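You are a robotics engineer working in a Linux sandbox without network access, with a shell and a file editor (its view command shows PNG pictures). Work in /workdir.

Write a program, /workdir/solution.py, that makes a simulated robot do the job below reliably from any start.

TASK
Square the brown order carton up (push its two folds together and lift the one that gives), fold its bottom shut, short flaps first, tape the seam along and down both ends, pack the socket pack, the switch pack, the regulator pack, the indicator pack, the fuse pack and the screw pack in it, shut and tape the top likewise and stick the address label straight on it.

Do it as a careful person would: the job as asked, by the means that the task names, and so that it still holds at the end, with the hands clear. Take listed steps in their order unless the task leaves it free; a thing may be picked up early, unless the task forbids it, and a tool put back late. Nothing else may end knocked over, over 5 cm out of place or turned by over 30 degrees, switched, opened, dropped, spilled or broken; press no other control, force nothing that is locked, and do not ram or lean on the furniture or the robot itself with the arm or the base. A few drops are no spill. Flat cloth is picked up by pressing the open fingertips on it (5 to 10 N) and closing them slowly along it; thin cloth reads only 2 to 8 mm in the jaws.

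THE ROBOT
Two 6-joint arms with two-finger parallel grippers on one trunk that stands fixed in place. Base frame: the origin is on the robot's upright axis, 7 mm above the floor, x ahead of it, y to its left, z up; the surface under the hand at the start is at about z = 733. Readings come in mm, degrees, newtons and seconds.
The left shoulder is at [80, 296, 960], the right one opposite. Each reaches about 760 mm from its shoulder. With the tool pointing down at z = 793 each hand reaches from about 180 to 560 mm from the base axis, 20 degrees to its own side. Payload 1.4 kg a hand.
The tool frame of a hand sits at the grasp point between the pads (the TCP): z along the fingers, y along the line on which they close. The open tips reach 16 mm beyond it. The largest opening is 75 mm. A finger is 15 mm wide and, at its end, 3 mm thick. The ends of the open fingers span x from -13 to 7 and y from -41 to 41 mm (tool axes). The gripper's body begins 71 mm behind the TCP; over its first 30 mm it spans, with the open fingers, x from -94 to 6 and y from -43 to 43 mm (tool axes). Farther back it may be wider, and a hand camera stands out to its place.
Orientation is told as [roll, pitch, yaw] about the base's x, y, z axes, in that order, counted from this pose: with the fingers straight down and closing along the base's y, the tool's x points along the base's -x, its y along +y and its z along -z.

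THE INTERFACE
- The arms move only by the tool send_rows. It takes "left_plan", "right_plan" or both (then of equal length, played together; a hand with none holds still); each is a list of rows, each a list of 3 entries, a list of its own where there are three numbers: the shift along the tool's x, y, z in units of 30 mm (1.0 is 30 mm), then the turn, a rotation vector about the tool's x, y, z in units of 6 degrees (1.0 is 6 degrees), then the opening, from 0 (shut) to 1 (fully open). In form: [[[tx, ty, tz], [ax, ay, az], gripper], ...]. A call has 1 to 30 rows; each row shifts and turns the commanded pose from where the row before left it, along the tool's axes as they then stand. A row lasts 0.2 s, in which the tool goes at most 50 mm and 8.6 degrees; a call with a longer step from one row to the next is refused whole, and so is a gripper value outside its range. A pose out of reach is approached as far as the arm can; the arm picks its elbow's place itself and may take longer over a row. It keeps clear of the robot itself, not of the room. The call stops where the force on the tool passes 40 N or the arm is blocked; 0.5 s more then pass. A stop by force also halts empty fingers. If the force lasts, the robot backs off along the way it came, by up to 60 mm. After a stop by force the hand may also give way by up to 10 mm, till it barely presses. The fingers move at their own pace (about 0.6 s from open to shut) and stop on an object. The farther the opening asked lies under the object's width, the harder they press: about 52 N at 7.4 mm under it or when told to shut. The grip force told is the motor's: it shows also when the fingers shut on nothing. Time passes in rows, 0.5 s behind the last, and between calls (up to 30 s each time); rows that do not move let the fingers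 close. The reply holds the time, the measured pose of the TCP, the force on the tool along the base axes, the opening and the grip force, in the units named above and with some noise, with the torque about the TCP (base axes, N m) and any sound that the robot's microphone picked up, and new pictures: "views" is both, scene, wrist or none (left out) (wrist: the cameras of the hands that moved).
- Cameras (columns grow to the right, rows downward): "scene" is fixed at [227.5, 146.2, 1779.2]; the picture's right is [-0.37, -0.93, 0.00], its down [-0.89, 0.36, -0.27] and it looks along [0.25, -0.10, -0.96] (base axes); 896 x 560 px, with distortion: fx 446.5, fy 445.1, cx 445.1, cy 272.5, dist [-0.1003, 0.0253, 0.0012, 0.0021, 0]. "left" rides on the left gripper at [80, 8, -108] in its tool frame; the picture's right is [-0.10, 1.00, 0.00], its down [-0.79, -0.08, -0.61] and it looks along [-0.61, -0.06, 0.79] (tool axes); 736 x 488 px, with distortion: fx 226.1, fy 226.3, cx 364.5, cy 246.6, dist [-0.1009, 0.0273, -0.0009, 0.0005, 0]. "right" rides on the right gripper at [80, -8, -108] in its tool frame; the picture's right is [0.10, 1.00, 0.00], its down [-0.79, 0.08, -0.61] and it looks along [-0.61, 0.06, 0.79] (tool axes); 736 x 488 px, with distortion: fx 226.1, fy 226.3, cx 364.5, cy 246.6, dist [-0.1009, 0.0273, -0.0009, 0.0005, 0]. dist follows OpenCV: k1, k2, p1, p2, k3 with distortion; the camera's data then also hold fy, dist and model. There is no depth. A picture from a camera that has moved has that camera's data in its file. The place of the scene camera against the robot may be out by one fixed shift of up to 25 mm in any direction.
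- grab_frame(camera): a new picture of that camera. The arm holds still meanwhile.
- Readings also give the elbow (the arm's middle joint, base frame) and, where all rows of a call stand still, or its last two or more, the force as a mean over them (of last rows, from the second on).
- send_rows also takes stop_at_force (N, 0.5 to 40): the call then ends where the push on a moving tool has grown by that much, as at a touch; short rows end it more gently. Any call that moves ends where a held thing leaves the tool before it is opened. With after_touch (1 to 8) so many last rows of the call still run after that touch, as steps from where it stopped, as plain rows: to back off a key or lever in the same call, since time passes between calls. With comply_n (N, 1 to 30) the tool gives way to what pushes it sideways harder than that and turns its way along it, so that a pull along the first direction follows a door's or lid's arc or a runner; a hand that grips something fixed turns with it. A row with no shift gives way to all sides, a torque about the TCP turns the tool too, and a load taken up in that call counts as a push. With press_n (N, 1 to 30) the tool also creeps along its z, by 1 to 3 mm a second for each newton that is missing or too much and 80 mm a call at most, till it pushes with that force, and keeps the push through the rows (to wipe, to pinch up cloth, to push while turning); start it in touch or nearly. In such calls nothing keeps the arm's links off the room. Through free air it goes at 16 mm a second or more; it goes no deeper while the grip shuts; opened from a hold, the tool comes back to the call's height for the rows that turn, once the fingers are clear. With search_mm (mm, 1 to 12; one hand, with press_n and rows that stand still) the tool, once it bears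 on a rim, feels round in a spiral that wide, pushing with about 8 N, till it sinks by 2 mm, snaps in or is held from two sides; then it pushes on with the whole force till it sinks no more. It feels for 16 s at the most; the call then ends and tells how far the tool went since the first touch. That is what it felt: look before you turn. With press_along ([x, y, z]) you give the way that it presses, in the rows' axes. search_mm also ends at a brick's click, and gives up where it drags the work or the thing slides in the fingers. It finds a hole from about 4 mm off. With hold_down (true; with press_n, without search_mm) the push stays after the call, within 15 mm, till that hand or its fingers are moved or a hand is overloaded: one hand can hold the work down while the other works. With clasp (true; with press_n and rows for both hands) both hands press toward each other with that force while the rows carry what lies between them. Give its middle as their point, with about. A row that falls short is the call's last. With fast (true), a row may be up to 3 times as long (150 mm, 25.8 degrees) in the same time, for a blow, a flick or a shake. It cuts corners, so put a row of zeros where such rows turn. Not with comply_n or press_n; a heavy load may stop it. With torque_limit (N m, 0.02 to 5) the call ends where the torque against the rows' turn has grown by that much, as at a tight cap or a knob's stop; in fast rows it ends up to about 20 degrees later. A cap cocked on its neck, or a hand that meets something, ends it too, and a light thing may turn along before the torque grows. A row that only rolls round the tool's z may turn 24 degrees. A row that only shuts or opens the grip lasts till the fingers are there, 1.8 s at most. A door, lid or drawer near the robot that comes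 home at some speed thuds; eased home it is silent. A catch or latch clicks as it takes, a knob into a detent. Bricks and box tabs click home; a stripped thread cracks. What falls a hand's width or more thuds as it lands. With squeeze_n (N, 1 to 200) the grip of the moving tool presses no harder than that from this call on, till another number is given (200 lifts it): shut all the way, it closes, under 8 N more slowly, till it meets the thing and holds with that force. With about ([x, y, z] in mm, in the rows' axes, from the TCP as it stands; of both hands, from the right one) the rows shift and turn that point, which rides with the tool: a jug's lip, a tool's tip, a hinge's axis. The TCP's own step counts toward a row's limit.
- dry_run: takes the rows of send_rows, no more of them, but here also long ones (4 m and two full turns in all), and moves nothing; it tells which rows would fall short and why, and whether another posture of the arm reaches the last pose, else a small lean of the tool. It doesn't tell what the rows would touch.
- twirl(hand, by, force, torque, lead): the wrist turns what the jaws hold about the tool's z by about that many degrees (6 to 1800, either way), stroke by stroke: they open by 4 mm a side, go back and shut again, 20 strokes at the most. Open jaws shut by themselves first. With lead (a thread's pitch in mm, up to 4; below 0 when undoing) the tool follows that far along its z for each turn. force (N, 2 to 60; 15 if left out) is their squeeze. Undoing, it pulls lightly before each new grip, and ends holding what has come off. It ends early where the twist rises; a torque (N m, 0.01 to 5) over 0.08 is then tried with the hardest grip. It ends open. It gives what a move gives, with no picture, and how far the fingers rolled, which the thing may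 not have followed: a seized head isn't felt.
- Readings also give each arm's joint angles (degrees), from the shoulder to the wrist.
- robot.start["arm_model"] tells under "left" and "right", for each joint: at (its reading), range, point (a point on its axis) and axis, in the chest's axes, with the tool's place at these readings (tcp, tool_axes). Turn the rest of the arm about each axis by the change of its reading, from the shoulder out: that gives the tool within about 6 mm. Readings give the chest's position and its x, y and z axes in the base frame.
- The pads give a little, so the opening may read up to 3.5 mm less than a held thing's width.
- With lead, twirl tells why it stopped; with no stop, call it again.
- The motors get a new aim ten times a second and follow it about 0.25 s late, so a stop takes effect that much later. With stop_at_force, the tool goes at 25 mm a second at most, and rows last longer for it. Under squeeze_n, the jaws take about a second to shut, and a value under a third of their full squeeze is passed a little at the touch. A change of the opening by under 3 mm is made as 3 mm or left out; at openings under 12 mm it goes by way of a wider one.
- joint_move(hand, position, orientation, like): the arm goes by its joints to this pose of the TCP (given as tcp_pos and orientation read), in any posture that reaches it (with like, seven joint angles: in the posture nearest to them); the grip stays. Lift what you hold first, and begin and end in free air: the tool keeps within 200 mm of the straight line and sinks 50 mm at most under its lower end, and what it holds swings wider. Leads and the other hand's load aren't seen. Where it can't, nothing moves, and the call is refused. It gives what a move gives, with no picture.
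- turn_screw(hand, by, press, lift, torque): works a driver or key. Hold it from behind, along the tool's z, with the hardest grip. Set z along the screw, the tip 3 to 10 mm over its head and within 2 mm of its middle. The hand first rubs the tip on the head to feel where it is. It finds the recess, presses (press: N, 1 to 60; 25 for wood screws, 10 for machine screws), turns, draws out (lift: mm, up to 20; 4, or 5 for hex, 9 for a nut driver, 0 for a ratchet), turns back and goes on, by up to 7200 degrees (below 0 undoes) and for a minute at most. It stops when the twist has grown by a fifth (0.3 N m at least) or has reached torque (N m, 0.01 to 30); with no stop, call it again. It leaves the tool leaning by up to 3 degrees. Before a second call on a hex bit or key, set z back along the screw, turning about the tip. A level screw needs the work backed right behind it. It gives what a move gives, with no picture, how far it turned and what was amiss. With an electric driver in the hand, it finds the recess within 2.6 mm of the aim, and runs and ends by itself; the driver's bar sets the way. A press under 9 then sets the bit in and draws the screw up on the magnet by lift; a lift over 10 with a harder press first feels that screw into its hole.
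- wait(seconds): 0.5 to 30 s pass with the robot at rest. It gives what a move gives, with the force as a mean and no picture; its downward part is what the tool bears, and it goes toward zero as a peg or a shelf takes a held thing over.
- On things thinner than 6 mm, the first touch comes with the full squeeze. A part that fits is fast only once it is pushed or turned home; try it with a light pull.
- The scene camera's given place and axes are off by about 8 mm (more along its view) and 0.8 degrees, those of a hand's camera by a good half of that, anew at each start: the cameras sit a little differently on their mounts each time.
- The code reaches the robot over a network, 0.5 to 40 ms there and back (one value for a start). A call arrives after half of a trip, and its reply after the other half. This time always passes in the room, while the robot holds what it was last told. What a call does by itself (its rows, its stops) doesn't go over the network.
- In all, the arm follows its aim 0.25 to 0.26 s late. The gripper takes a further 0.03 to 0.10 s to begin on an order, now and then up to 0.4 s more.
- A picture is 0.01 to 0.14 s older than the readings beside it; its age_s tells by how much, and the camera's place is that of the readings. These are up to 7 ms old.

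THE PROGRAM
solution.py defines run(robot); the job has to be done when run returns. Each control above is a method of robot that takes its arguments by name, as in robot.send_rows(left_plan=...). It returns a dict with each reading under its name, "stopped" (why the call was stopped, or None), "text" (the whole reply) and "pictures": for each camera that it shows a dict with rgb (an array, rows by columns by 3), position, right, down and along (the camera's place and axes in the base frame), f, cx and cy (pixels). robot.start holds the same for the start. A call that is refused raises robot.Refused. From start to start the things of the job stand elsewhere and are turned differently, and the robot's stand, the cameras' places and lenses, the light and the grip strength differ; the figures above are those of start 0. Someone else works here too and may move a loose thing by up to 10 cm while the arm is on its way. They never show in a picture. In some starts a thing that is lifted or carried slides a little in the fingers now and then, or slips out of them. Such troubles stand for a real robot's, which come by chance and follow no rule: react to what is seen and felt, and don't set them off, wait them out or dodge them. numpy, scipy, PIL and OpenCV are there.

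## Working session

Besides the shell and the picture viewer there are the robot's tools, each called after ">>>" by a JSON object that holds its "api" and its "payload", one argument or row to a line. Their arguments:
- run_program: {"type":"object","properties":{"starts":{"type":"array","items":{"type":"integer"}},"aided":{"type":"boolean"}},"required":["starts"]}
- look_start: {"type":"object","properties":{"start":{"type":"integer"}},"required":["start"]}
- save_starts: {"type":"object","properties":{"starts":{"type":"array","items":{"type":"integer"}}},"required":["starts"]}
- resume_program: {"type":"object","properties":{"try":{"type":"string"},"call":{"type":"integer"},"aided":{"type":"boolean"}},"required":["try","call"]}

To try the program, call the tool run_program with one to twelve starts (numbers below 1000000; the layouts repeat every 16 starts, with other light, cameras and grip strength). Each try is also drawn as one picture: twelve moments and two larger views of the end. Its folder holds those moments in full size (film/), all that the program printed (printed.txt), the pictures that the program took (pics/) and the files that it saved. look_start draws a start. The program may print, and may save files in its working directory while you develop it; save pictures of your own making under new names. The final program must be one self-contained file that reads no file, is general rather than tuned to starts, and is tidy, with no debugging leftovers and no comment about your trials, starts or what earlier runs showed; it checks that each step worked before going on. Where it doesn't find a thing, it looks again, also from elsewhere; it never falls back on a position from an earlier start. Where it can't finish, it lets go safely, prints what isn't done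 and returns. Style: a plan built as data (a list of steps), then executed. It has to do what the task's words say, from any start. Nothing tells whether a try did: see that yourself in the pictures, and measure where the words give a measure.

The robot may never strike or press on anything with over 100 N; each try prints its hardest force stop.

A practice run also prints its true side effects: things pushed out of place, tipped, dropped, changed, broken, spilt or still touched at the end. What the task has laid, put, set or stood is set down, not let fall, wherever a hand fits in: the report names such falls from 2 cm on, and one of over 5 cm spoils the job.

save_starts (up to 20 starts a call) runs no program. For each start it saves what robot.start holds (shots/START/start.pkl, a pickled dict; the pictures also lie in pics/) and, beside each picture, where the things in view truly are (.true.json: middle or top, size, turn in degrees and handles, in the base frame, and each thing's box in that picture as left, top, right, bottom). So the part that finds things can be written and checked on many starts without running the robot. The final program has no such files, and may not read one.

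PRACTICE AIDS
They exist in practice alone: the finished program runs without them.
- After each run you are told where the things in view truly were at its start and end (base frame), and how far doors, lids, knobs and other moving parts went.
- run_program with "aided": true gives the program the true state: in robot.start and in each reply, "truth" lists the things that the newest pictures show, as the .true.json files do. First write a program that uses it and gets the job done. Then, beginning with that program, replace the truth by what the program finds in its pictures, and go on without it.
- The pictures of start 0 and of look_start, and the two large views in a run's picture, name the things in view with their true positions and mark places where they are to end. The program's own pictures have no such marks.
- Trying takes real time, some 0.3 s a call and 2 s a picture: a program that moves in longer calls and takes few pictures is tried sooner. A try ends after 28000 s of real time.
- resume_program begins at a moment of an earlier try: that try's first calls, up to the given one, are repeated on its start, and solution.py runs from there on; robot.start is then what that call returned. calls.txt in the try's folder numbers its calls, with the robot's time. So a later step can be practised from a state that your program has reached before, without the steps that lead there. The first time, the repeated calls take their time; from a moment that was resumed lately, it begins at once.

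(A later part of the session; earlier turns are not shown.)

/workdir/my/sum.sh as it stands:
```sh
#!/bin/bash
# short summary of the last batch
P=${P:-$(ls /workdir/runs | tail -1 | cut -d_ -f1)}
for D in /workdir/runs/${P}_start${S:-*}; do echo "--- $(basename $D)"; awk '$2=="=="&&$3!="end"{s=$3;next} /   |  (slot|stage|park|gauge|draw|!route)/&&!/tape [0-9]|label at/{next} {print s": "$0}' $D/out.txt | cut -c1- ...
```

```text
truly, at the start (base frame, mm): brown order carton middle [489.0, 69.0, 736.0], turned -88.0 degrees; socket pack middle [602.0, 272.0, 756.0], turned 158.0 degrees; brown order carton inside top [442.0, 67.0, 813.0], turned -88.0 degrees; switch pack middle [410.0, 289.0, 756.0], turned -162.0 degrees; regulator pack middle [705.0, 265.0, 755.0], turned -99.0 degrees; indicator pack middle [496.0, 355.0, 748.0], turned 168.0 degrees; fuse pack middle [696.0, 123.0, 750.0], turned -18.0 degrees; screw pack middle [704.0, 338.0, 749.0], turned 59.0 degrees; address label middle [525.0, -463.0, 810.0], turned -125.0 degrees; brown order carton back bottom flap middle [404.0, -84.0, 745.0], turned to 0.0 degrees (shut 90.0, open 0.0); brown order carton front bottom flap middle [397.0, 65.0, 736.0], turned to 0.0 degrees (shut 90.0, open 0.0); brown order carton back wall middle [495.0, -81.0, 745.0], turned to 178.0 degrees (shut 90.0, open 0.0); brown order carton left bottom flap middle [400.0, 101.0, 743.0], turned to 0.0 degrees (shut 90.0, open 0.0); brown order carton left wall middle [487.0, 104.0, 743.0], turned to 2.0 degrees (shut 90.0, open 0.0); brown order carton back top flap middle [586.0, -77.0, 745.0], turned to 0.0 degrees (shut 90.0, open 0.0); brown order carton front top flap middle [580.0, 73.0, 736.0], turned to 0.0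 degrees (shut 90.0, open 0.0)
truly, at the end (base frame, mm): brown order carton middle [454.0, 49.0, 789.0], turned -34.0 degrees; address label middle [525.0, -463.0, 810.0], turned -125.0 degrees
truly, parts that move: brown order carton back bottom flap turns from 90 (shut) to 0 (open) degrees: 0 at the start, 0 to 90.4 on the way, 90 at the end; brown order carton front bottom flap turns from 90 (shut) to 0 (open) degrees: 0 at the start, 0 to 90.4 on the way, 90 at the end; brown order carton back wall turns from 90 (shut) to 0 (open) degrees: 178 at the start, 45 to 178 on the way, 92.6 at the end; brown order carton left bottom flap turns from 90 (shut) to 0 (open) degrees: 0 at the start, 0 to 151 on the way, 89.7 at the end; brown order carton left wall turns from 90 (shut) to 0 (open) degrees: 2 at the start, 2 to 135 on the way, 87.4 at the end; brown order carton back top flap turns from 90 (shut) to 0 (open) degrees: 0 at the start, 0 to 90.3 on the way, 90.3 at the end; brown order carton front top flap turns from 90 (shut) to 0 (open) degrees: 0 at the start, -1.1 to 90.3 on the way, 90.3 at the end; brown order carton left top flap turns from 90 (shut) to 0 (open) degrees: 0 at the start, 0 to 148.1 on the way, 90 at the end

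start 27: the program ran to its end; ended at 550 s after 236 calls; force stops 0; side effects: none; picture: runs/080_start27/film.png
truly, at the start (base frame, mm): brown order carton middle [533.0, 242.0, 749.0], turned -89.0 degrees; socket pack middle [505.0, 566.0, 769.0], turned -94.0 degrees; brown order carton inside top [486.0, 242.0, 826.0], turned -89.0 degrees; switch pack middle [381.0, 609.0, 769.0], turned 8.0 degrees; regulator pack middle [670.0, 584.0, 768.0], turned 17.0 degrees; indicator pack middle [366.0, 398.0, 761.0], turned -156.0 degrees; fuse pack middle [399.0, 498.0, 763.0], turned 171.0 degrees; screw pack middle [717.0, 488.0, 762.0], turned -83.0 degrees; address label middle [726.0, -303.0, 823.0], turned -110.0 degrees; brown order carton back bottom flap middle [443.0, 91.0, 758.0], turned to 0.0 degrees (shut 90.0, open 0.0); brown order carton right bottom flap middle [447.0, 56.0, 752.0], turned to -0.0 degrees (shut 90.0, open 0.0); brown order carton back wall middle [534.0, 92.0, 758.0], turned to 178.0 degrees (shut 90.0, open 0.0); brown order carton front bottom flap middle [442.0, 241.0, 749.0], turned to 0.0 degrees (shut 90.0, open 0.0); brown order carton left bottom flap middle [445.0, 277.0, 756.0], turned to 0.0 degrees (shut 90.0, open 0.0); brown order carton back top flap middle [626.0, 93.0, 758.0], turned to 0.0 degrees (shut 90.0, open 0.0); brown order carton left wall middle [533.0, 277.0, 756.0], turned to 2.0 degrees (shut 90.0, open 0.0)
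truly, at the end (base frame, mm): brown order carton middle [417.0, -72.0, 876.0], turned -33.0 degrees; socket pack middle [556.0, 525.0, 769.0], turned -95.0 degrees; brown order carton inside top [459.0, -8.0, 923.0], turned -33.0 degrees; switch pack middle [381.0, 609.0, 769.0], turned 8.0 degrees; regulator pack middle [563.0, 436.0, 768.0], turned 15.0 degrees; indicator pack middle [366.0, 398.0, 761.0], turned -156.0 degrees; fuse pack middle [399.0, 498.0, 763.0], turned 171.0 degrees; screw pack middle [475.0, 592.0, 762.0], turned 36.0 degrees; address label middle [726.0, -303.0, 823.0], turned -110.0 degrees; red tape gun middle [460.0, -403.0, 776.0], turned 44.0 degrees; label feeder middle [750.0, -312.0, 785.0], turned -110.0 degrees; brown order carton front bottom flap middle [434.0, -47.0, 952.0], turned to 53.3 degrees (shut 90.0, open 0.0); brown order carton right bottom flap middle [525.0, -49.0, 923.0], turned to 93.7 degrees (shut 90.0, open 0.0)
truly, parts that move: brown order carton back bottom flap turns from 90 (shut) to 0 (open) degrees: 0 at the start, 0 to 90.4 on the way, 53.3 at the end; brown order carton right bottom flap turns from 90 (shut) to 0 (open) degrees: -0 at the start, -0 to 154.1 on the way, 93.7 at the end; brown order carton back wall turns from 90 (shut) to 0 (open) degrees: 178 at the start, 45 to 178 on the way, 92.6 at the end; brown order carton front bottom flap turns from 90 (shut) to 0 (open) degrees: 0 at the start, 0 to 90.3 on the way, 53.3 at the end; brown order carton left bottom flap turns from 90 (shut) to 0 (open) degrees: 0 at the start, 0 to 149.9 on the way, 91.1 at the end; brown order carton back top flap turns from 90 (shut) to 0 (open) degrees: 0 at the start, 0 to 0.1 on the way, 0.1 at the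 end; brown order carton left wall turns from 90 (shut) to 0 (open) degrees: 2 at the start, 2 to 135 on the way, 87.4 at the end; brown order carton left top flap turns from 90 (shut) to 0 (open) degrees: 0 at the start, 0 to 0 on the way, -0 at the end

start 28: the program ran to its end; ended at 1388 s after 594 calls; force stops 0; side effects: none; picture: runs/080_start28/film.png
truly, at the start (base frame, mm): brown order carton middle [356.0, 48.0, 746.0], turned -82.0 degrees; socket pack middle [352.0, 236.0, 766.0], turned 82.0 degrees; brown order carton inside top [310.0, 42.0, 823.0], turned -82.0 degrees; switch pack middle [344.0, 477.0, 766.0], turned -52.0 degrees; regulator pack middle [481.0, 269.0, 765.0], turned -144.0 degrees; indicator pack middle [505.0, 408.0, 758.0], turned 131.0 degrees; fuse pack middle [632.0, 131.0, 760.0], turned -121.0 degrees; screw pack middle [595.0, 283.0, 759.0], turned 53.0 degrees; address label middle [628.0, -434.0, 819.0], turned -87.0 degrees; brown order carton back bottom flap middle [286.0, -113.0, 755.0], turned to 0.0 degrees (shut 90.0, open 0.0); brown order carton front bottom flap middle [266.0, 35.0, 746.0], turned to 0.0 degrees (shut 90.0, open 0.0); brown order carton back wall middle [377.0, -100.0, 755.0], turned to 178.0 degrees (shut 90.0, open 0.0); brown order carton left bottom flap middle [265.0, 71.0, 753.0], turned to 0.0 degrees (shut 90.0, open 0.0); brown order carton left wall middle [352.0, 83.0, 753.0], turned to 2.0 degrees (shut 90.0, open 0.0); brown order carton back top flap middle [467.0, -88.0, 755.0], turned to 0.0 degrees (shut 90.0, open 0.0); brown order carton front top flap middle [447.0, 61.0, 746.0], turned to 0.0 degrees (shut 90.0, open 0.0)
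truly, at the end (base frame, mm): brown order carton middle [503.0, 8.0, 799.0], turned -88.0 degrees; address label middle [457.0, 2.0, 854.0], turned 3.0 degrees; red tape gun middle [494.0, -252.0, 773.0], turned -4.0 degrees; brown order carton left top flap middle [424.0, 77.0, 848.0], turned to 90.0 degrees (shut 90.0, open 0.0); brown order carton left wall middle [422.0, 115.0, 799.0], turned to 88.7 degrees (shut 90.0, open 0.0); brown order carton right top flap middle [428.0, -70.0, 846.0], turned to 93.0 degrees (shut 90.0, open 0.0); brown order carton right wall middle [430.0, -108.0, 799.0], turned to 88.7 degrees (shut 90.0, open 0.0); label feeder middle [654.0, -433.0, 782.0], turned -87.0 degrees; brown order carton front top flap middle [464.0, 6.0, 852.0], turned to 90.3 degrees (shut 90.0, open 0.0); brown order carton back top flap middle [387.0, 1.0, 852.0], turned to 90.2 degrees (shut 90.0, open 0.0); brown order carton back wall middle [349.0, -1.0, 799.0], turned to 91.3 degrees (shut 90.0, open 0.0)
truly, parts that move: brown order carton back bottom flap turns from 90 (shut) to 0 (open) degrees: 0 at the start, 0 to 90.4 on the way, 90 at the end; brown order carton front bottom flap turns from 90 (shut) to 0 (open) degrees: 0 at the start, 0 to 90.4 on the way, 90 at the end; brown order carton back wall turns from 90 (shut) to 0 (open) degrees: 178 at the start, 45 to 178 on the way, 91.3 at the end; brown order carton left bottom flap turns from 90 (shut) to 0 (open) degrees: 0 at the start, 0 to 152.9 on the way, 89.7 at the end; brown order carton left wall turns from 90 (shut) to 0 (open) degrees: 2 at the start, 2 to 135 on the way, 88.7 at the end; brown order carton back top flap turns from 90 (shut) to 0 (open) degrees: 0 at the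 start, -0.6 to 90.5 on the way, 90.2 at the end; brown order carton front top flap turns from 90 (shut) to 0 (open) degrees: 0 at the start, 0 to 90.4 on the way, 90.3 at the end; brown order carton left top flap turns from 90 (shut) to 0 (open) degrees: 0 at the start, 0 to 133.6 on the way, 90 at the end

start 29: the program ran to its end; ended at 193 s after 91 calls; force stops 0; side effects: none; picture: runs/080_start29/film.png
truly, at the start (base frame, mm): brown order carton middle [488.0, 120.0, 746.0], turned -68.0 degrees; socket pack middle [436.0, 344.0, 766.0], turned -138.0 degrees; brown order carton inside top [445.0, 102.0, 823.0], turned -68.0 degrees; switch pack middle [364.0, 438.0, 766.0], turned -46.0 degrees; regulator pack middle [443.0, 534.0, 765.0], turned 169.0 degrees; indicator pack middle [466.0, 441.0, 758.0], turned -59.0 degrees; fuse pack middle [709.0, 97.0, 760.0], turned 106.0 degrees; screw pack middle [559.0, 454.0, 759.0], turned 176.0 degrees; address label middle [536.0, -347.0, 819.0], turned -81.0 degrees; brown order carton front bottom flap middle [404.0, 86.0, 746.0], turned to 0.0 degrees (shut 90.0, open 0.0); brown order carton left bottom flap middle [394.0, 120.0, 752.0], turned to 0.0 degrees (shut 90.0, open 0.0); brown order carton back bottom flap middle [459.0, -53.0, 755.0], turned to 0.0 degrees (shut 90.0, open 0.0); brown order carton left wall middle [475.0, 152.0, 752.0], turned to 2.0 degrees (shut 90.0, open 0.0); brown order carton back wall middle [544.0, -20.0, 755.0], turned to 178.0 degrees (shut 90.0, open 0.0); brown order carton left top flap middle [557.0, 185.0, 752.0], turned to 0.0 degrees (shut 90.0, open 0.0); brown order carton front top flap middle [573.0, 154.0, 746.0],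 turned to 0.0 degrees (shut 90.0, open 0.0)
truly, at the end (base frame, mm): brown order carton middle [488.0, 124.0, 750.0], turned -69.0 degrees; socket pack middle [436.0, 344.0, 766.0], turned -138.0 degrees; brown order carton inside top [445.0, 105.0, 826.0], turned -69.0 degrees; switch pack middle [364.0, 438.0, 766.0], turned -46.0 degrees; regulator pack middle [443.0, 534.0, 765.0], turned 169.0 degrees; indicator pack middle [466.0, 441.0, 758.0], turned -59.0 degrees; fuse pack middle [709.0, 97.0, 760.0], turned 106.0 degrees; screw pack middle [559.0, 454.0, 759.0], turned 176.0 degrees; address label middle [536.0, -347.0, 819.0], turned -81.0 degrees
truly, parts that move: brown order carton front bottom flap turns from 90 (shut) to 0 (open) degrees: 0 at the start, 0 to 0.1 on the way, 0.1 at the end; brown order carton left bottom flap turns from 90 (shut) to 0 (open) degrees: 0 at the start, 0 to 0 on the way, -0 at the end; brown order carton back bottom flap turns from 90 (shut) to 0 (open) degrees: 0 at the start, 0 to 0.5 on the way, 0.5 at the end; brown order carton left wall turns from 90 (shut) to 0 (open) degrees: 2 at the start, 2 to 2 on the way, 2 at the end; brown order carton back wall turns from 90 (shut) to 0 (open) degrees: 178 at the start, 178 to 178 on the way, 178 at the end; brown order carton left top flap turns from 90 (shut) to 0 (open) degrees: 0 at the start, 0 to 0 on the way, 0 at the end; brown order carton front top flap turns from 90 (shut) to 0 (open) degrees: 0 at the start, 0 to 0 on the way, 0 at the end; brown order carton right bottom flap turns from 90 (shut) to 0 (open) degrees: -0 at the start, -0.1 to -0 on the way, -0.1 at the end

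start 30: the program ran to its end; ended at 1692 s after 808 calls; force stops 0; side effects: none; picture: runs/080_start30/film.png
truly, at the start (base frame, mm): brown order carton middle [449.0, 106.0, 746.0], turned -86.0 degrees; socket pack middle [414.0, 280.0, 766.0], turned -98.0 degrees; brown order carton inside top [402.0, 102.0, 822.0], turned -86.0 degrees; switch pack middle [490.0, 369.0, 766.0], turned -117.0 degrees; regulator pack middle [629.0, 290.0, 765.0], turned -155.0 degrees; indicator pack middle [432.0, 571.0, 758.0], turned -173.0 degrees; fuse pack middle [601.0, 383.0, 760.0], turned -119.0 degrees; screw pack middle [749.0, 438.0, 759.0], turned 49.0 degrees; address label middle [509.0, -388.0, 819.0], turned -107.0 degrees; brown order carton back bottom flap middle [369.0, -50.0, 755.0], turned to 0.0 degrees (shut 90.0, open 0.0); brown order carton front bottom flap middle [358.0, 99.0, 746.0], turned to 0.0 degrees (shut 90.0, open 0.0); brown order carton left bottom flap middle [359.0, 134.0, 752.0], turned to 0.0 degrees (shut 90.0, open 0.0); brown order carton back wall middle [460.0, -44.0, 755.0], turned to 178.0 degrees (shut 90.0, open 0.0); brown order carton left wall middle [447.0, 141.0, 752.0], turned to 2.0 degrees (shut 90.0, open 0.0); brown order carton back top flap middle [551.0, -37.0, 755.0], turned to 0.0 degrees (shut 90.0, open 0.0); brown order carton front top flap middle [540.0, 113.0, 746.0], turned to 0.0 degrees (shut 90.0, open 0.0)
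truly, at the end (base frame, mm): brown order carton middle [486.0, 1.0, 799.0], turned -89.0 degrees; address label middle [437.0, 4.0, 854.0], turned 1.0 degrees; label feeder middle [534.0, -395.0, 781.0], turned -107.0 degrees; brown order carton left top flap middle [407.0, 74.0, 848.0], turned to 90.0 degrees (shut 90.0, open 0.0); brown order carton left wall middle [407.0, 112.0, 799.0], turned to 90.5 degrees (shut 90.0, open 0.0); brown order carton right top flap middle [410.0, -73.0, 846.0], turned to 92.5 degrees (shut 90.0, open 0.0); brown order carton right wall middle [410.0, -111.0, 799.0], turned to 90.5 degrees (shut 90.0, open 0.0); red tape gun middle [574.0, -208.0, 773.0], turned 1.0 degrees; brown order carton back top flap middle [370.0, 1.0, 852.0], turned to 90.2 degrees (shut 90.0, open 0.0); brown order carton front top flap middle [448.0, 0.0, 852.0], turned to 90.3 degrees (shut 90.0, open 0.0); brown order carton back wall middle [332.0, 0.0, 799.0], turned to 89.5 degrees (shut 90.0, open 0.0)
truly, parts that move: brown order carton back bottom flap turns from 90 (shut) to 0 (open) degrees: 0 at the start, 0 to 90.4 on the way, 90 at the end; brown order carton front bottom flap turns from 90 (shut) to 0 (open) degrees: 0 at the start, 0 to 90.4 on the way, 90 at the end; brown order carton left bottom flap turns from 90 (shut) to 0 (open) degrees: 0 at the start, 0 to 153.1 on the way, 89.7 at the end; brown order carton back wall turns from 90 (shut) to 0 (open) degrees: 178 at the start, 45 to 178 on the way, 89.5 at the end; brown order carton left wall turns from 90 (shut) to 0 (open) degrees: 2 at the start, 2 to 135 on the way, 90.5 at the end; brown order carton back top flap turns from 90 (shut) to 0 (open) degrees: 0 at the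 start, -0.2 to 90.4 on the way, 90.2 at the end; brown order carton front top flap turns from 90 (shut) to 0 (open) degrees: 0 at the start, 0 to 90.5 on the way, 90.3 at the end; brown order carton left top flap turns from 90 (shut) to 0 (open) degrees: 0 at the start, 0 to 133.6 on the way, 90 at the end

start 31: the program ran to its end; ended at 861 s after 386 calls; force stops 0; side effects: none; picture: runs/080_start31/film.png
truly, at the start (base frame, mm): brown order carton middle [382.0, 189.0, 744.0], turned -46.0 degrees; socket pack middle [372.0, 440.0, 764.0], turned -16.0 degrees; brown order carton inside top [348.0, 156.0, 821.0], turned -46.0 degrees; switch pack middle [262.0, 466.0, 764.0], turned 74.0 degrees; regulator pack middle [414.0, 578.0, 763.0], turned -13.0 degrees; indicator pack middle [479.0, 477.0, 756.0], turned 143.0 degrees; fuse pack middle [529.0, 336.0, 758.0], turned 17.0 degrees; screw pack middle [584.0, 464.0, 757.0], turned 50.0 degrees; address label middle [469.0, -323.0, 817.0], turned -95.0 degrees; brown order carton front bottom flap middle [317.0, 125.0, 744.0], turned to 0.0 degrees (shut 90.0, open 0.0); brown order carton left bottom flap middle [295.0, 153.0, 750.0], turned to 0.0 degrees (shut 90.0, open 0.0); brown order carton back bottom flap middle [421.0, 18.0, 753.0], turned to 0.0 degrees (shut 90.0, open 0.0); brown order carton left wall middle [357.0, 214.0, 750.0], turned to 2.0 degrees (shut 90.0, open 0.0); brown order carton left top flap middle [420.0, 275.0, 750.0], turned to 0.0 degrees (shut 90.0, open 0.0); brown order carton back wall middle [487.0, 82.0, 753.0], turned to 178.0 degrees (shut 90.0, open 0.0); brown order carton front top flap middle [447.0, 253.0, 744.0], turned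 to 0.0 degrees (shut 90.0, open 0.0)
truly, at the end (base frame, mm): brown order carton middle [489.0, 90.0, 797.0], turned -90.0 degrees; socket pack middle [451.0, 128.0, 771.0], turned -105.0 degrees; switch pack middle [384.0, 75.0, 777.0], turned -1.0 degrees; regulator pack middle [414.0, 578.0, 763.0], turned -13.0 degrees; indicator pack middle [479.0, 477.0, 756.0], turned 143.0 degrees; fuse pack middle [330.0, 720.0, 758.0], turned -33.0 degrees; screw pack middle [402.0, 676.0, 757.0], turned 48.0 degrees; address label middle [469.0, -323.0, 817.0], turned -95.0 degrees; brown order carton left top flap middle [413.0, 199.0, 885.0], turned to -1.5 degrees (shut 90.0, open 0.0); label feeder middle [495.0, -325.0, 780.0], turned -95.0 degrees
truly, parts that move: brown order carton front bottom flap turns from 90 (shut) to 0 (open) degrees: 0 at the start, 0 to 90.4 on the way, 90.2 at the end; brown order carton left bottom flap turns from 90 (shut) to 0 (open) degrees: 0 at the start, 0 to 153.2 on the way, 89.9 at the end; brown order carton back bottom flap turns from 90 (shut) to 0 (open) degrees: 0 at the start, 0 to 90.4 on the way, 90.2 at the end; brown order carton left wall turns from 90 (shut) to 0 (open) degrees: 2 at the start, 2 to 135 on the way, 87.5 at the end; brown order carton left top flap turns from 90 (shut) to 0 (open) degrees: 0 at the start, -1.5 to 0 on the way, -1.5 at the end; brown order carton back wall turns from 90 (shut) to 0 (open) degrees: 178 at the start, 45 to 178 on the way, 92.5 at the end; brown order carton front top flap turns from 90 (shut) to 0 (open) degrees: 0 at the start, -0.3 to 0.7 on the way, -0.3 at the end; brown order carton back top flap turns from 90 (shut) to 0 (open) degrees: 0 at the start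, 0 to 1.1 on the way, 0.9 at the end

start 32: the program ran to its end; ended at 223 s after 105 calls; force stops 0; side effects: do screws is still touched; picture: runs/080_start32/film.png
truly, at the start (base frame, mm): brown order carton middle [371.0, 14.0, 735.0], turned -99.0 degrees; socket pack middle [683.0, 281.0, 755.0], turned 1.0 degrees; brown order carton inside top [325.0, 21.0, 811.0], turned -99.0 degrees; switch pack middle [332.0, 279.0, 755.0], turned -162.0 degrees; regulator pack middle [335.0, 189.0, 754.0], turned -93.0 degrees; indicator pack middle [407.0, 377.0, 747.0], turned -108.0 degrees; fuse pack middle [540.0, 165.0, 749.0], turned 12.0 degrees; screw pack middle [500.0, 303.0, 748.0], turned -99.0 degrees; address label middle [388.0, -503.0, 808.0], turned -93.0 degrees; brown order carton back wall middle [348.0, -134.0, 744.0], turned to 178.0 degrees (shut 90.0, open 0.0); brown order carton back bottom flap middle [258.0, -120.0, 744.0], turned to 0.0 degrees (shut 90.0, open 0.0); brown order carton front bottom flap middle [281.0, 28.0, 735.0], turned to 0.0 degrees (shut 90.0, open 0.0); brown order carton left wall middle [376.0, 48.0, 741.0], turned to 2.0 degrees (shut 90.0, open 0.0); brown order carton left bottom flap middle [290.0, 62.0, 741.0], turned to 0.0 degrees (shut 90.0, open 0.0); brown order carton back top flap middle [438.0, -149.0, 744.0], turned to 0.0 degrees (shut 90.0, open 0.0); brown order carton front top flap middle [461.0, -1.0, 735.0], turned to 0.0 degrees (shut 90.0, open 0.0)
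truly, at the end (base frame, mm): brown order carton middle [371.0, 14.0, 735.0], turned -99.0 degrees; socket pack middle [683.0, 281.0, 755.0], turned 1.0 degrees; brown order carton inside top [325.0, 21.0, 811.0], turned -99.0 degrees; switch pack middle [278.0, 310.0, 755.0], turned -160.0 degrees; regulator pack middle [551.0, 429.0, 754.0], turned 105.0 degrees; indicator pack middle [523.0, 535.0, 747.0], turned 116.0 degrees; fuse pack middle [540.0, 165.0, 749.0], turned 12.0 degrees; screw pack middle [497.0, 302.0, 748.0], turned -100.0 degrees; address label middle [388.0, -503.0, 808.0], turned -93.0 degrees; brown order carton left top flap middle [463.0, 35.0, 741.0], turned to 0.0 degrees (shut 90.0, open 0.0); brown order carton left wall middle [376.0, 48.0, 741.0], turned to 2.0 degrees (shut 90.0, open 0.0); brown order carton front top flap middle [461.0, -1.0, 735.0], turned to 0.0 degrees (shut 90.0, open 0.0); brown order carton left bottom flap middle [290.0, 62.0, 741.0], turned to 0.0 degrees (shut 90.0, open 0.0); brown order carton front bottom flap middle [281.0, 28.0, 735.0], turned to 0.0 degrees (shut 90.0, open 0.0)
truly, parts that move: brown order carton back wall turns from 90 (shut) to 0 (open) degrees: 178 at the start, 178 to 178 on the way, 178 at the end; brown order carton back bottom flap turns from 90 (shut) to 0 (open) degrees: 0 at the start, 0 to 0 on the way, 0 at the end; brown order carton front bottom flap turns from 90 (shut) to 0 (open) degrees: 0 at the start, 0 to 0 on the way, 0 at the end; brown order carton left wall turns from 90 (shut) to 0 (open) degrees: 2 at the start, 2 to 2 on the way, 2 at the end; brown order carton left bottom flap turns from 90 (shut) to 0 (open) degrees: 0 at the start, 0 to 0 on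 the way, 0 at the end; brown order carton back top flap turns from 90 (shut) to 0 (open) degrees: 0 at the start, 0 to 0 on the way, 0 at the end; brown order carton front top flap turns from 90 (shut) to 0 (open) degrees: 0 at the start, 0 to 0 on the way, 0 at the end; brown order carton left top flap turns from 90 (shut) to 0 (open) degrees: 0 at the start, 0 to 0 on the way, 0 at the end

start 33: the program ran to its end; ended at 1559 s after 669 calls; force stops 0; side effects: none; picture: runs/080_start33/film.png
truly, at the start (base frame, mm): brown order carton middle [482.0, 87.0, 745.0], turned -107.0 degrees; socket pack middle [334.0, 183.0, 765.0], turned -130.0 degrees; brown order carton inside top [437.0, 101.0, 822.0], turned -107.0 degrees; switch pack middle [494.0, 296.0, 765.0], turned -165.0 degrees; regulator pack middle [672.0, 69.0, 764.0], turned 118.0 degrees; indicator pack middle [610.0, 266.0, 757.0], turned -176.0 degrees; fuse pack middle [698.0, 334.0, 759.0], turned 173.0 degrees; screw pack middle [688.0, -26.0, 758.0], turned -125.0 degrees; address label middle [605.0, -518.0, 818.0], turned -98.0 degrees; brown order carton right bottom flap middle [344.0, -64.0, 747.0], turned to -0.0 degrees (shut 90.0, open 0.0); brown order carton back bottom flap middle [350.0, -29.0, 754.0], turned to 0.0 degrees (shut 90.0, open 0.0); brown order carton back wall middle [438.0, -56.0, 754.0], turned to 178.0 degrees (shut 90.0, open 0.0); brown order carton left bottom flap middle [408.0, 146.0, 751.0], turned to 0.0 degrees (shut 90.0, open 0.0); brown order carton back top flap middle [525.0, -83.0, 754.0], turned to 0.0 degrees (shut 90.0, open 0.0); brown order carton front bottom flap middle [394.0, 114.0, 745.0], turned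 to 0.0 degrees (shut 90.0, open 0.0); brown order carton left wall middle [492.0, 121.0, 751.0], turned to 2.0 degrees (shut 90.0, open 0.0)
truly, at the end (base frame, mm): brown order carton middle [509.0, 0.0, 798.0], turned -91.0 degrees; indicator pack middle [400.0, -58.0, 764.0], turned -1.0 degrees; address label middle [459.0, 36.0, 853.0], turned -7.0 degrees; red tape gun middle [475.0, -353.0, 772.0], turned 1.0 degrees; brown order carton right top flap middle [430.0, -76.0, 846.0], turned to 91.5 degrees (shut 90.0, open 0.0); brown order carton right wall middle [431.0, -114.0, 798.0], turned to 87.4 degrees (shut 90.0, open 0.0); brown order carton left top flap middle [435.0, 72.0, 847.0], turned to 90.4 degrees (shut 90.0, open 0.0); brown order carton left wall middle [434.0, 110.0, 798.0], turned to 87.4 degrees (shut 90.0, open 0.0); label feeder middle [631.0, -522.0, 781.0], turned -98.0 degrees; brown order carton back top flap middle [394.0, -5.0, 851.0], turned to 90.2 degrees (shut 90.0, open 0.0); brown order carton front top flap middle [471.0, 1.0, 851.0], turned to 90.2 degrees (shut 90.0, open 0.0); brown order carton back wall middle [356.0, -4.0, 798.0], turned to 92.6 degrees (shut 90.0, open 0.0)
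truly, parts that move: brown order carton right bottom flap turns from 90 (shut) to 0 (open) degrees: -0 at the start, -0 to 151.7 on the way, 89.7 at the end; brown order carton back bottom flap turns from 90 (shut) to 0 (open) degrees: 0 at the start, 0 to 90.4 on the way, 90 at the end; brown order carton back wall turns from 90 (shut) to 0 (open) degrees: 178 at the start, 45 to 178 on the way, 92.6 at the end; brown order carton left bottom flap turns from 90 (shut) to 0 (open) degrees: 0 at the start, 0 to 151.7 on the way, 89.7 at the end; brown order carton back top flap turns from 90 (shut) to 0 (open) degrees: 0 at the start, -0.2 to 90.4 on the way, 90.2 at the end; brown order carton front bottom flap turns from 90 (shut) to 0 (open) degrees: 0 at the start, 0 to 90.4 on the way, 90 at the end; brown order carton left wall turns from 90 (shut) to 0 (open) degrees: 2 at the start, 2 to 135 on the way, 87.4 at the end; brown order carton right wall turns from 90 (shut) to 0 (open) degrees: 2 at the start, 2 to 90.9 on the way, 87.4 at the end

start 39: the program ran to its end; ended at 1683 s after 742 calls; force stops 0; side effects: none; picture: runs/080_start39/film.png
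truly, at the start (base frame, mm): brown order carton middle [314.0, 146.0, 734.0], turned -55.0 degrees; socket pack middle [158.0, 512.0, 754.0], turned -73.0 degrees; brown order carton inside top [276.0, 119.0, 811.0], turned -55.0 degrees; switch pack middle [406.0, 405.0, 754.0], turned -135.0 degrees; regulator pack middle [310.0, 585.0, 753.0], turned 178.0 degrees; indicator pack middle [225.0, 329.0, 746.0], turned -134.0 degrees; fuse pack middle [532.0, 191.0, 748.0], turned 92.0 degrees; screw pack middle [502.0, 482.0, 747.0], turned 4.0 degrees; address label middle [589.0, -313.0, 808.0], turned -112.0 degrees; brown order carton back bottom flap middle [327.0, -29.0, 743.0], turned to 0.0 degrees (shut 90.0, open 0.0); brown order carton front bottom flap middle [240.0, 93.0, 734.0], turned to 0.0 degrees (shut 90.0, open 0.0); brown order carton back wall middle [401.0, 24.0, 743.0], turned to 178.0 degrees (shut 90.0, open 0.0); brown order carton left bottom flap middle [222.0, 124.0, 741.0], turned to 0.0 degrees (shut 90.0, open 0.0); brown order carton left wall middle [294.0, 175.0, 741.0], turned to 2.0 degrees (shut 90.0, open 0.0); brown order carton back top flap middle [475.0, 77.0, 743.0], turned to 0.0 degrees (shut 90.0, open 0.0); brown order carton front top flap middle [389.0, 199.0, 734.0], turned to 0.0 degrees (shut 90.0, open 0.0)
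truly, at the end (base frame, mm): brown order carton middle [499.0, 118.0, 787.0], turned -92.0 degrees; address label middle [457.0, 206.0, 842.0], turned -10.0 degrees; brown order carton left top flap middle [425.0, 193.0, 837.0], turned to 89.8 degrees (shut 90.0, open 0.0)
truly, parts that move: brown order carton back bottom flap turns from 90 (shut) to 0 (open) degrees: 0 at the start, 0 to 90.4 on the way, 90 at the end; brown order carton front bottom flap turns from 90 (shut) to 0 (open) degrees: 0 at the start, 0 to 90.4 on the way, 90 at the end; brown order carton back wall turns from 90 (shut) to 0 (open) degrees: 178 at the start, 45 to 178 on the way, 91 at the end; brown order carton left bottom flap turns from 90 (shut) to 0 (open) degrees: 0 at the start, 0 to 151.5 on the way, 89.7 at the end; brown order carton left wall turns from 90 (shut) to 0 (open) degrees: 2 at the start, 2 to 135 on the way, 89 at the end; brown order carton back top flap turns from 90 (shut) to 0 (open) degrees: 0 at the start, -0.9 to 90.4 on the way, 90.1 at the end; brown order carton front top flap turns from 90 (shut) to 0 (open) degrees: 0 at the start, -1.5 to 90.4 on the way, 90.1 at the end; brown order carton left top flap turns from 90 (shut) to 0 (open) degrees: 0 at the start, 0 to 133.5 on the way, 89.8 at the end
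```

```bash
cd /workdir/my; N=11 W=125 ./sum.sh | grep -v "heard: snap"
```

```text
--- 080_start21
11: 272    tape 3 12 3 True
17: 337 pack the regulator pack: the jaws closed to 0 mm on the regulator pack
25: 540    tape 3 12 3 True
28: 584    label at [-1 2] -0.9 [112 77] 0.9 1.8
29: 597    label at [-4 0] 0.0 [113 75] 0.9 2.0
30: 598 == end t1398 real 1443
--- 080_start22
11: 259    tape 3 12 3 True
24: 427 fold the long top flaps: a finger slid off its flap
25: 549    tape 3 12 3 True
28: 597    label at [-3 0] 0.0 [114 76] 0.8 1.5
29: 610    label at [-4 2] 0.9 [75 113] 0.9 1.6
30: 611 == end t1389 real 1491
--- 080_start24
2: 44 move the packs aside: the screw pack lies elsewhere now
11: 257    tape 3 12 3 True
25: 512 tape the top seam: the roller left the seam
25: 599    tape 3 12 3 True
28: 644    label at [-1 3] -1.7 [113 77] 0.7 1.8
29: 657    label at [-4 1] 2.3 [75 113] 1.0 2.2
30: 658 == end t1478 real 1592
--- 080_start26
4: 97 bring the packs within reach: stopped in row 5 (left hand): the held thing left the tool; the commanded pose is now the
11: 246 tape the bottom seam: stopped in row 5 (right hand): the held thing left the tool; the commanded pose is now the meas
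11: 326    tape 3 12 3 True
22: 458 fold the short top flaps: a finger slid off its flap
25: 603 tape the top seam: the roller left the seam
25: 683 tape the top seam: the roller left the seam
25: 763 tape the top seam: the roller left the seam
25: 781 FAILED
25: 781 == end t1616 real 1761
--- 080_start27
4: 56 bring the packs within reach: the socket pack lies elsewhere now
11: 202 tape the bottom seam: stopped in row 6 (right hand): the arm was blocked; the commanded pose is now the measured one
11: 218 tape the bottom seam: stopped in row 3 (right hand): the arm was blocked; the commanded pose is now the measured one
11: 234 tape the bottom seam: stopped in row 2 (right hand): the arm was blocked; the commanded pose is now the measured one
11: 236 letting go: stopped in row 4 (right hand): the arm was blocked; the commanded pose is now the measured one
11: 236 FAILED
11: 236 == end t550 real 610
--- 080_start28
11: 260    tape 3 12 3 True
16: 323 pack the switch pack: stopped in row 4 (left hand): the held thing left the tool; the commanded pose is now the measu
25: 531    tape 3 12 3 True
28: 580    label at [-2 0] 0.0 [112 76] 0.7 1.7
29: 593    label at [-2 -2] 1.1 [75 113] 0.9 1.8
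30: 594 == end t1388 real 1477
--- 080_start29
1: 35 move the tape gun aside: stopped in row 8 (right hand): the held thing left the tool; the commanded pose is now the mea
1: 57 move the tape gun aside: the tape gun is nowhere to be seen
1: 79 move the tape gun aside: the tape gun is nowhere to be seen
1: 91 FAILED
1: 91 == end t193 real 345
--- 080_start30
2: 44 move the packs aside: the socket pack lies elsewhere now
11: 299    tape 1 0 0 True
11: 309 tape the bottom seam: the tape has not stuck all the way
11: 391    tape 3 12 3 True
16: 453 pack the switch pack: stopped in row 3 (left hand): the held thing left the tool; the commanded pose is now the measu
24: 593 fold the long top flaps: a flap does not give
25: 748    tape 3 12 3 True
28: 794    label at [-1 6] 0.0 [113 76] 0.8 1.8
29: 807    label at [-4 4] 0.0 [113 75] 1.0 1.9
30: 808 == end t1691 real 1773
--- 080_start31
2: 44 move the packs aside: the fuse pack lies elsewhere now
11: 276    tape 3 12 3 True
15: 316 pack the socket pack: the socket pack lies elsewhere now
16: 350 pack the switch pack: a pose was out of reach
16: 362 pack the switch pack: the switch pack is hemmed in
16: 374 pack the switch pack: the switch pack is hemmed in
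16: 386 FAILED
16: 386 == end t860 real 901
--- 080_start32
2: 46 move the packs aside: the switch pack lies elsewhere now
2: 83 move the packs aside: stopped in row 5 (left hand): the held thing left the tool; the commanded pose is now the measure
2: 89 letting go: the left hand is held up
2: 99 move the packs aside: the screw pack is nowhere to be seen
2: 105 letting go: the left hand is held up
2: 105 FAILED
2: 105 == end t223 real 373
--- 080_start33
4: 138 bring the packs within reach: the screw pack is out of reach
11: 317    tape 3 12 3 True
25: 588    tape 3 12 3 True
28: 636    label at [-4 8] 0.0 [113 77] 0.8 2.0
29: 650    label at [-5 36] -6.4 [107 77] 0.8 2.1
29: 650 press the label down: the label does not lie straight on the carton
29: 668    label at [-6 35] -6.0 [108 76] 0.9 2.0
30: 669 == end t1558 real 1598
--- 080_start39
11: 249 tape the bottom seam: the roller left the seam
11: 336    tape 3 11 3 True
24: 506 fold the long top flaps: a finger slid off its flap
25: 631    tape 3 12 3 True
28: 681    label at [2 2] 0.0 [111 75] 0.8 1.8
29: 694    label at [-3 60] -8.3 [62 76] 0.8 2.0
29: 694 press the label down: the label does not lie straight on the carton
29: 712    label at [-3 59] -7.9 [62 76] 0.8 1.9
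29: 712 press the label down: the label does not lie straight on the carton
29: 730    label at [-4 59] -7.4 [62 77] 0.8 1.9
29: 730 press the label down: the label does not lie straight on the carton
```

```bash
cd /workdir/runs; t(){ echo "-- $1"; awk -v a=$2 -v b=$3 '$1>=a && $1<=b' 080_start$1/trace.txt | grep -v "heard: rip'" | cut -c1-${4:-115}; }; t 26 592 603; t 26 680 683; t 24 507 512; t 39 244 249; t 27 194 202 150;
```

```text
-- 26
592      roll 57.0 13.0 -0.2 -4.1 -5.6 lw87 lb90 fb90 bt90 lt90 rt90 ft90
593      roll 63.0 13.0 -0.2 -3.4 -5.8 lw87 lb90 fb90 bt90 lt90 rt90 ft90
594      roll 69.0 13.0 -0.5 -4.5 -5.6 lw87 lb90 fb90 bt90 lt90 rt90 ft90
595      roll 75.0 13.0 -1.6 -3.4 -5.9 lw87 lb90 fb90 bt90 lt90 rt90 ft90
596      roll 81.0 13.0 0.8 -3.0 -6.4 lw87 lb90 fb90 bt90 lt90 rt90 ft90
597      roll 87.0 13.0 1.2 -2.3 -6.0 lw87 lb90 fb90 bt90 lt90 rt90 ft90
598      roll 93.0 13.0 0.2 -0.9 -6.4 lw87 lb90 fb90 bt90 lt90 rt90 ft90
599      roll 99.0 13.0 -0.3 -1.3 -6.2 lw87 lb90 fb90 bt90 lt90 rt90 ft90
600      roll 105.0 13.0 -0.7 -2.9 -6.2 lw87 lb90 fb90 bt90 lt90 rt90 ft90
602      roll 126.5 -12.0 1.6 -5.6 12.6 lw87 lb90 fb90 bt90 lt90 rt90 ft90
603      roll 126.5 -18.0 -18.2 -44.0 25.1 lw87 lb90 fb90 bt90 lt90 rt90 ft90
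603 tape the top seam: the roller left the seam
-- 26
680      roll 126.5 -12.0 1.9 -5.3 11.2 lw87 lb90 fb90 bt90 lt90 ft90
681      roll 126.5 -18.0 4.4 -5.4 17.8 lw87 lb90 fb90 bt90 lt90 ft90
682      roll 126.5 -24.0 5.5 -5.0 24.0 lw87 lb90 fb90 bt90 lt90 ft90
683      roll 126.5 -30.0 6.2 -5.6 31.2 lw87 lb90 fb90 bt90 lt90 ft90
683 tape the top seam: the roller left the seam
-- 24
507      roll 93.0 13.0 1.2 -5.4 -5.3 lw87 fb90 bt90 lt92 rt91 ft90
508      roll 99.0 13.0 0.2 -4.2 -5.6 lw87 fb90 bt90 lt92 rt91 ft90
509      roll 105.0 13.0 0.3 -6.0 -5.6 lw87 fb90 bt90 lt92 rt91 ft90
511      roll 126.5 -12.0 -0.2 -8.7 13.1 lw87 fb90 bt90 lt92 rt91 ft90
512   >> ['heard: snap']
512      roll 126.5 -18.0 -15.1 -45.2 26.8 lw87 fb90 bt90 lt92 rt91 ft90
512 tape the top seam: the roller left the seam
-- 39
244      roll 87.0 13.0 0.3 -6.3 -4.9 lw87 bb90 lb92 rb92 fb90
245      roll 93.0 13.0 -0.5 -6.8 -5.2 lw87 bb90 lb92 rb92 fb90
246      roll 99.0 13.0 -2.0 -6.0 -5.2 lw87 bb90 lb92 rb92 fb90
247      roll 105.0 13.0 -1.0 -7.5 -5.2 lw87 bb90 lb92 rb92 fb90
249      roll 126.5 -12.0 -8.7 -25.3 19.4 lw87 bb90 lb92 rb92 fb90
249 tape the bottom seam: the roller left the seam
-- 27
194      fold 88.0 8.4 6.8 1.0 0.9 lw87 bb90 lb91 rb94 fb90
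195    held [9 7] [87 87] lw87 bb90 lb91 rb94 fb90
199    see carton [459 -8 57 89 90 90 55 61] d [0 0 1] 0.57 err [2 -3 -0] lw87 bb53 lb91 rb94 fb53
199 == 11 tape the bottom seam t472 real 564
201    see tape [407 -478 44] d [2 1 -0] 0.46 err [1 1 0] 
202   >> ['the right forearm leant on something, up to 13 N', 'stopped in row 6 (right hand): the arm was blocked; the commanded pose is now the measu
202 tape the bottom seam: stopped in row 6 (right hand): the arm was blocked; the commanded pose is now the measured one
```

```bash
cd /workdir/runs; t(){ echo "-- $1"; awk -v a=$2 -v b=$3 '$1>=a && $1<=b' 080_start$1/trace.txt | cut -c1-${4:-100} | sed 's/lw[0-9]* //; s/[bf]b90 //g; s/[lr]b90 //g'; }; t 22 414 427; t 39 497 506; t 26 452 458; t 30 588 593; t 30 239 250 120
```

```text
-- 22
416      fold 10.0 5.0 5.0 -1.2 2.6 bt12 lt81 rt92 ft2
417      fold 22.0 5.1 5.1 6.1 3.7 bt22 lt81 rt92 ft6
418      fold 34.0 5.9 5.8 16.1 6.8 bt29 lt81 rt92 ft9
419      fold 34.0 7.8 7.3 15.5 6.4 bt30 lt82 rt92 ft9
420      fold 34.0 9.7 8.8 14.6 5.7 bt31 lt82 rt92 ft10
421      fold 34.0 11.4 10.1 13.5 4.1 bt32 lt82 rt92 ft11
422      fold 34.0 12.9 11.2 12.7 3.0 bt34 lt83 rt92 ft12
423      fold 34.0 14.0 12.1 11.1 2.2 bt35 lt83 rt92 ft13
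424      fold 34.0 14.0 12.9 10.3 0.3 bt36 lt84 rt92 ft14
425      fold 34.0 14.0 13.5 8.1 -0.0 bt37 lt84 rt92 ft17
426      fold 34.0 14.0 13.9 4.3 -0.5 bt38 lt84 rt92 ft21
427      fold 46.0 14.0 14.0 -41.4 -5.9 bt56 lt90 rt92 ft88
427 fold the long top flaps: a finger slid off its flap
-- 39
497      fold 22.0 5.0 5.0 5.9 1.8 bt20 lt81 rt91 ft7
498      fold 34.0 5.6 5.5 17.6 3.7 bt29 lt81 rt91 ft9
499      fold 34.0 7.5 6.8 17.4 3.2 bt29 lt82 rt91 ft10
500      fold 34.0 9.4 8.0 16.6 2.0 bt30 lt82 rt91 ft10
501      fold 34.0 11.1 9.0 15.2 1.3 bt31 lt82 rt91 ft11
502      fold 34.0 12.7 10.0 14.2 0.3 bt32 lt83 rt91 ft12
503      fold 34.0 14.0 10.7 11.7 0.3 bt33 lt83 rt91 ft14
504      fold 34.0 14.0 11.4 10.8 -0.9 bt34 lt83 rt91 ft15
505      fold 34.0 14.0 11.8 8.5 -0.9 bt35 lt84 rt91 ft18
506      fold 46.0 14.0 12.2 -40.7 -5.5 bt53 lt90 rt91 ft86
506 fold the long top flaps: a finger slid off its flap
-- 26
452      fold 82.0 5.3 4.2 -0.6 -1.6 lt81 rt82
453      fold 94.0 5.2 4.0 -1.4 -2.5 lt95 rt97
454      fold 106.0 5.0 3.6 -0.1 -0.8 lt106 rt108
455      fold 118.0 5.0 3.5 11.3 -1.7 lt106 rt121
456      fold 130.0 6.7 3.2 22.3 -1.3 lt106 rt133
457      fold 142.0 7.0 3.1 33.7 -0.6 lt107 rt145
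458      fold 149.0 7.0 3.0 40.7 -0.8 lt107 rt153
458 fold the short top flaps: a finger slid off its flap
-- 30
588      fold 88.0 1.0 14.0 -4.4 15.5 bt69 lt91 rt93 ft90
589      fold 88.0 1.0 14.0 -4.4 15.5 bt69 lt91 rt93 ft90
590      fold 88.0 1.0 14.0 -4.4 15.5 bt69 lt91 rt93 ft90
591      fold 88.0 1.0 14.0 -4.4 15.5 bt69 lt91 rt93 ft90
592      fold 88.0 1.0 14.0 -4.4 15.5 bt69 lt91 rt93 ft90
593      fold 88.0 1.0 14.0 -4.4 15.5 bt69 lt91 rt93 ft90
593 fold the long top flaps: a flap does not give
-- 30
240    shut [-3 2 -0] lb93 rb91 fb90
243      roll -126.5 -52.0 0.6 -1.3 -2.9 lb93 rb91 fb90
244      roll -126.5 -45.0 -1.5 -0.8 -4.8 lb93 rb91 fb90
245      roll -126.5 -38.0 -2.2 0.0 -5.3 lb93 rb91 fb90
246      ['heard: rip'] lb93 rb91 fb90
246      roll -126.5 -31.0 -3.6 -0.1 -4.9 lb93 rb91 fb90
247      roll -126.5 -24.0 -1.8 0.2 -2.0 lb93 rb91 fb90
248      roll -126.5 -17.0 -1.4 -0.2 -4.5 lb93 rb91 fb90
249      roll -126.5 -10.0 -1.0 0.0 -4.2 lb93 rb91 fb90
```

```bash
cd /workdir; ls; wc -l src/*; ls my; ls runs | tail -15
```

```text
my
pics
runs
shots
solution.py
src
start0
  196 src/a_kin.py
  265 src/b_arm.py
  304 src/c_see.py
  266 src/d_world.py
  181 src/e_job.py
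  279 src/f_things.py
  374 src/g_carton.py
  181 src/h_plan.py
 2046 total
a1.py
a2.py
all16.png
board.png
cal0.py
cam.py
dev.py
e1.py
ed.py
kin.py
last.sh
lay.py
m.png
m10.pkl
m2.pkl
m2.png
m5.pkl
mk.py
mo.sh
mock.py
mont.py
o10.txt
o2.txt
o5.txt
off.py
old
ortho16.png
pk.py
s1.py
s2.py
s3.py
s4.py
s5.py
s6.py
s7.py
s8.py
s9.py
sum.sh
t1.py
t2.py
t4.py
t5.py
t6.py
t7.py
t8.py
t9.py
v1.py
x1.py
x2.py
x3.py
x4.py
078_start20
078_start23
079_start11
080_start21
080_start22
080_start24
080_start26
080_start27
080_start28
080_start29
080_start30
080_start31
080_start32
080_start33
080_start39
```

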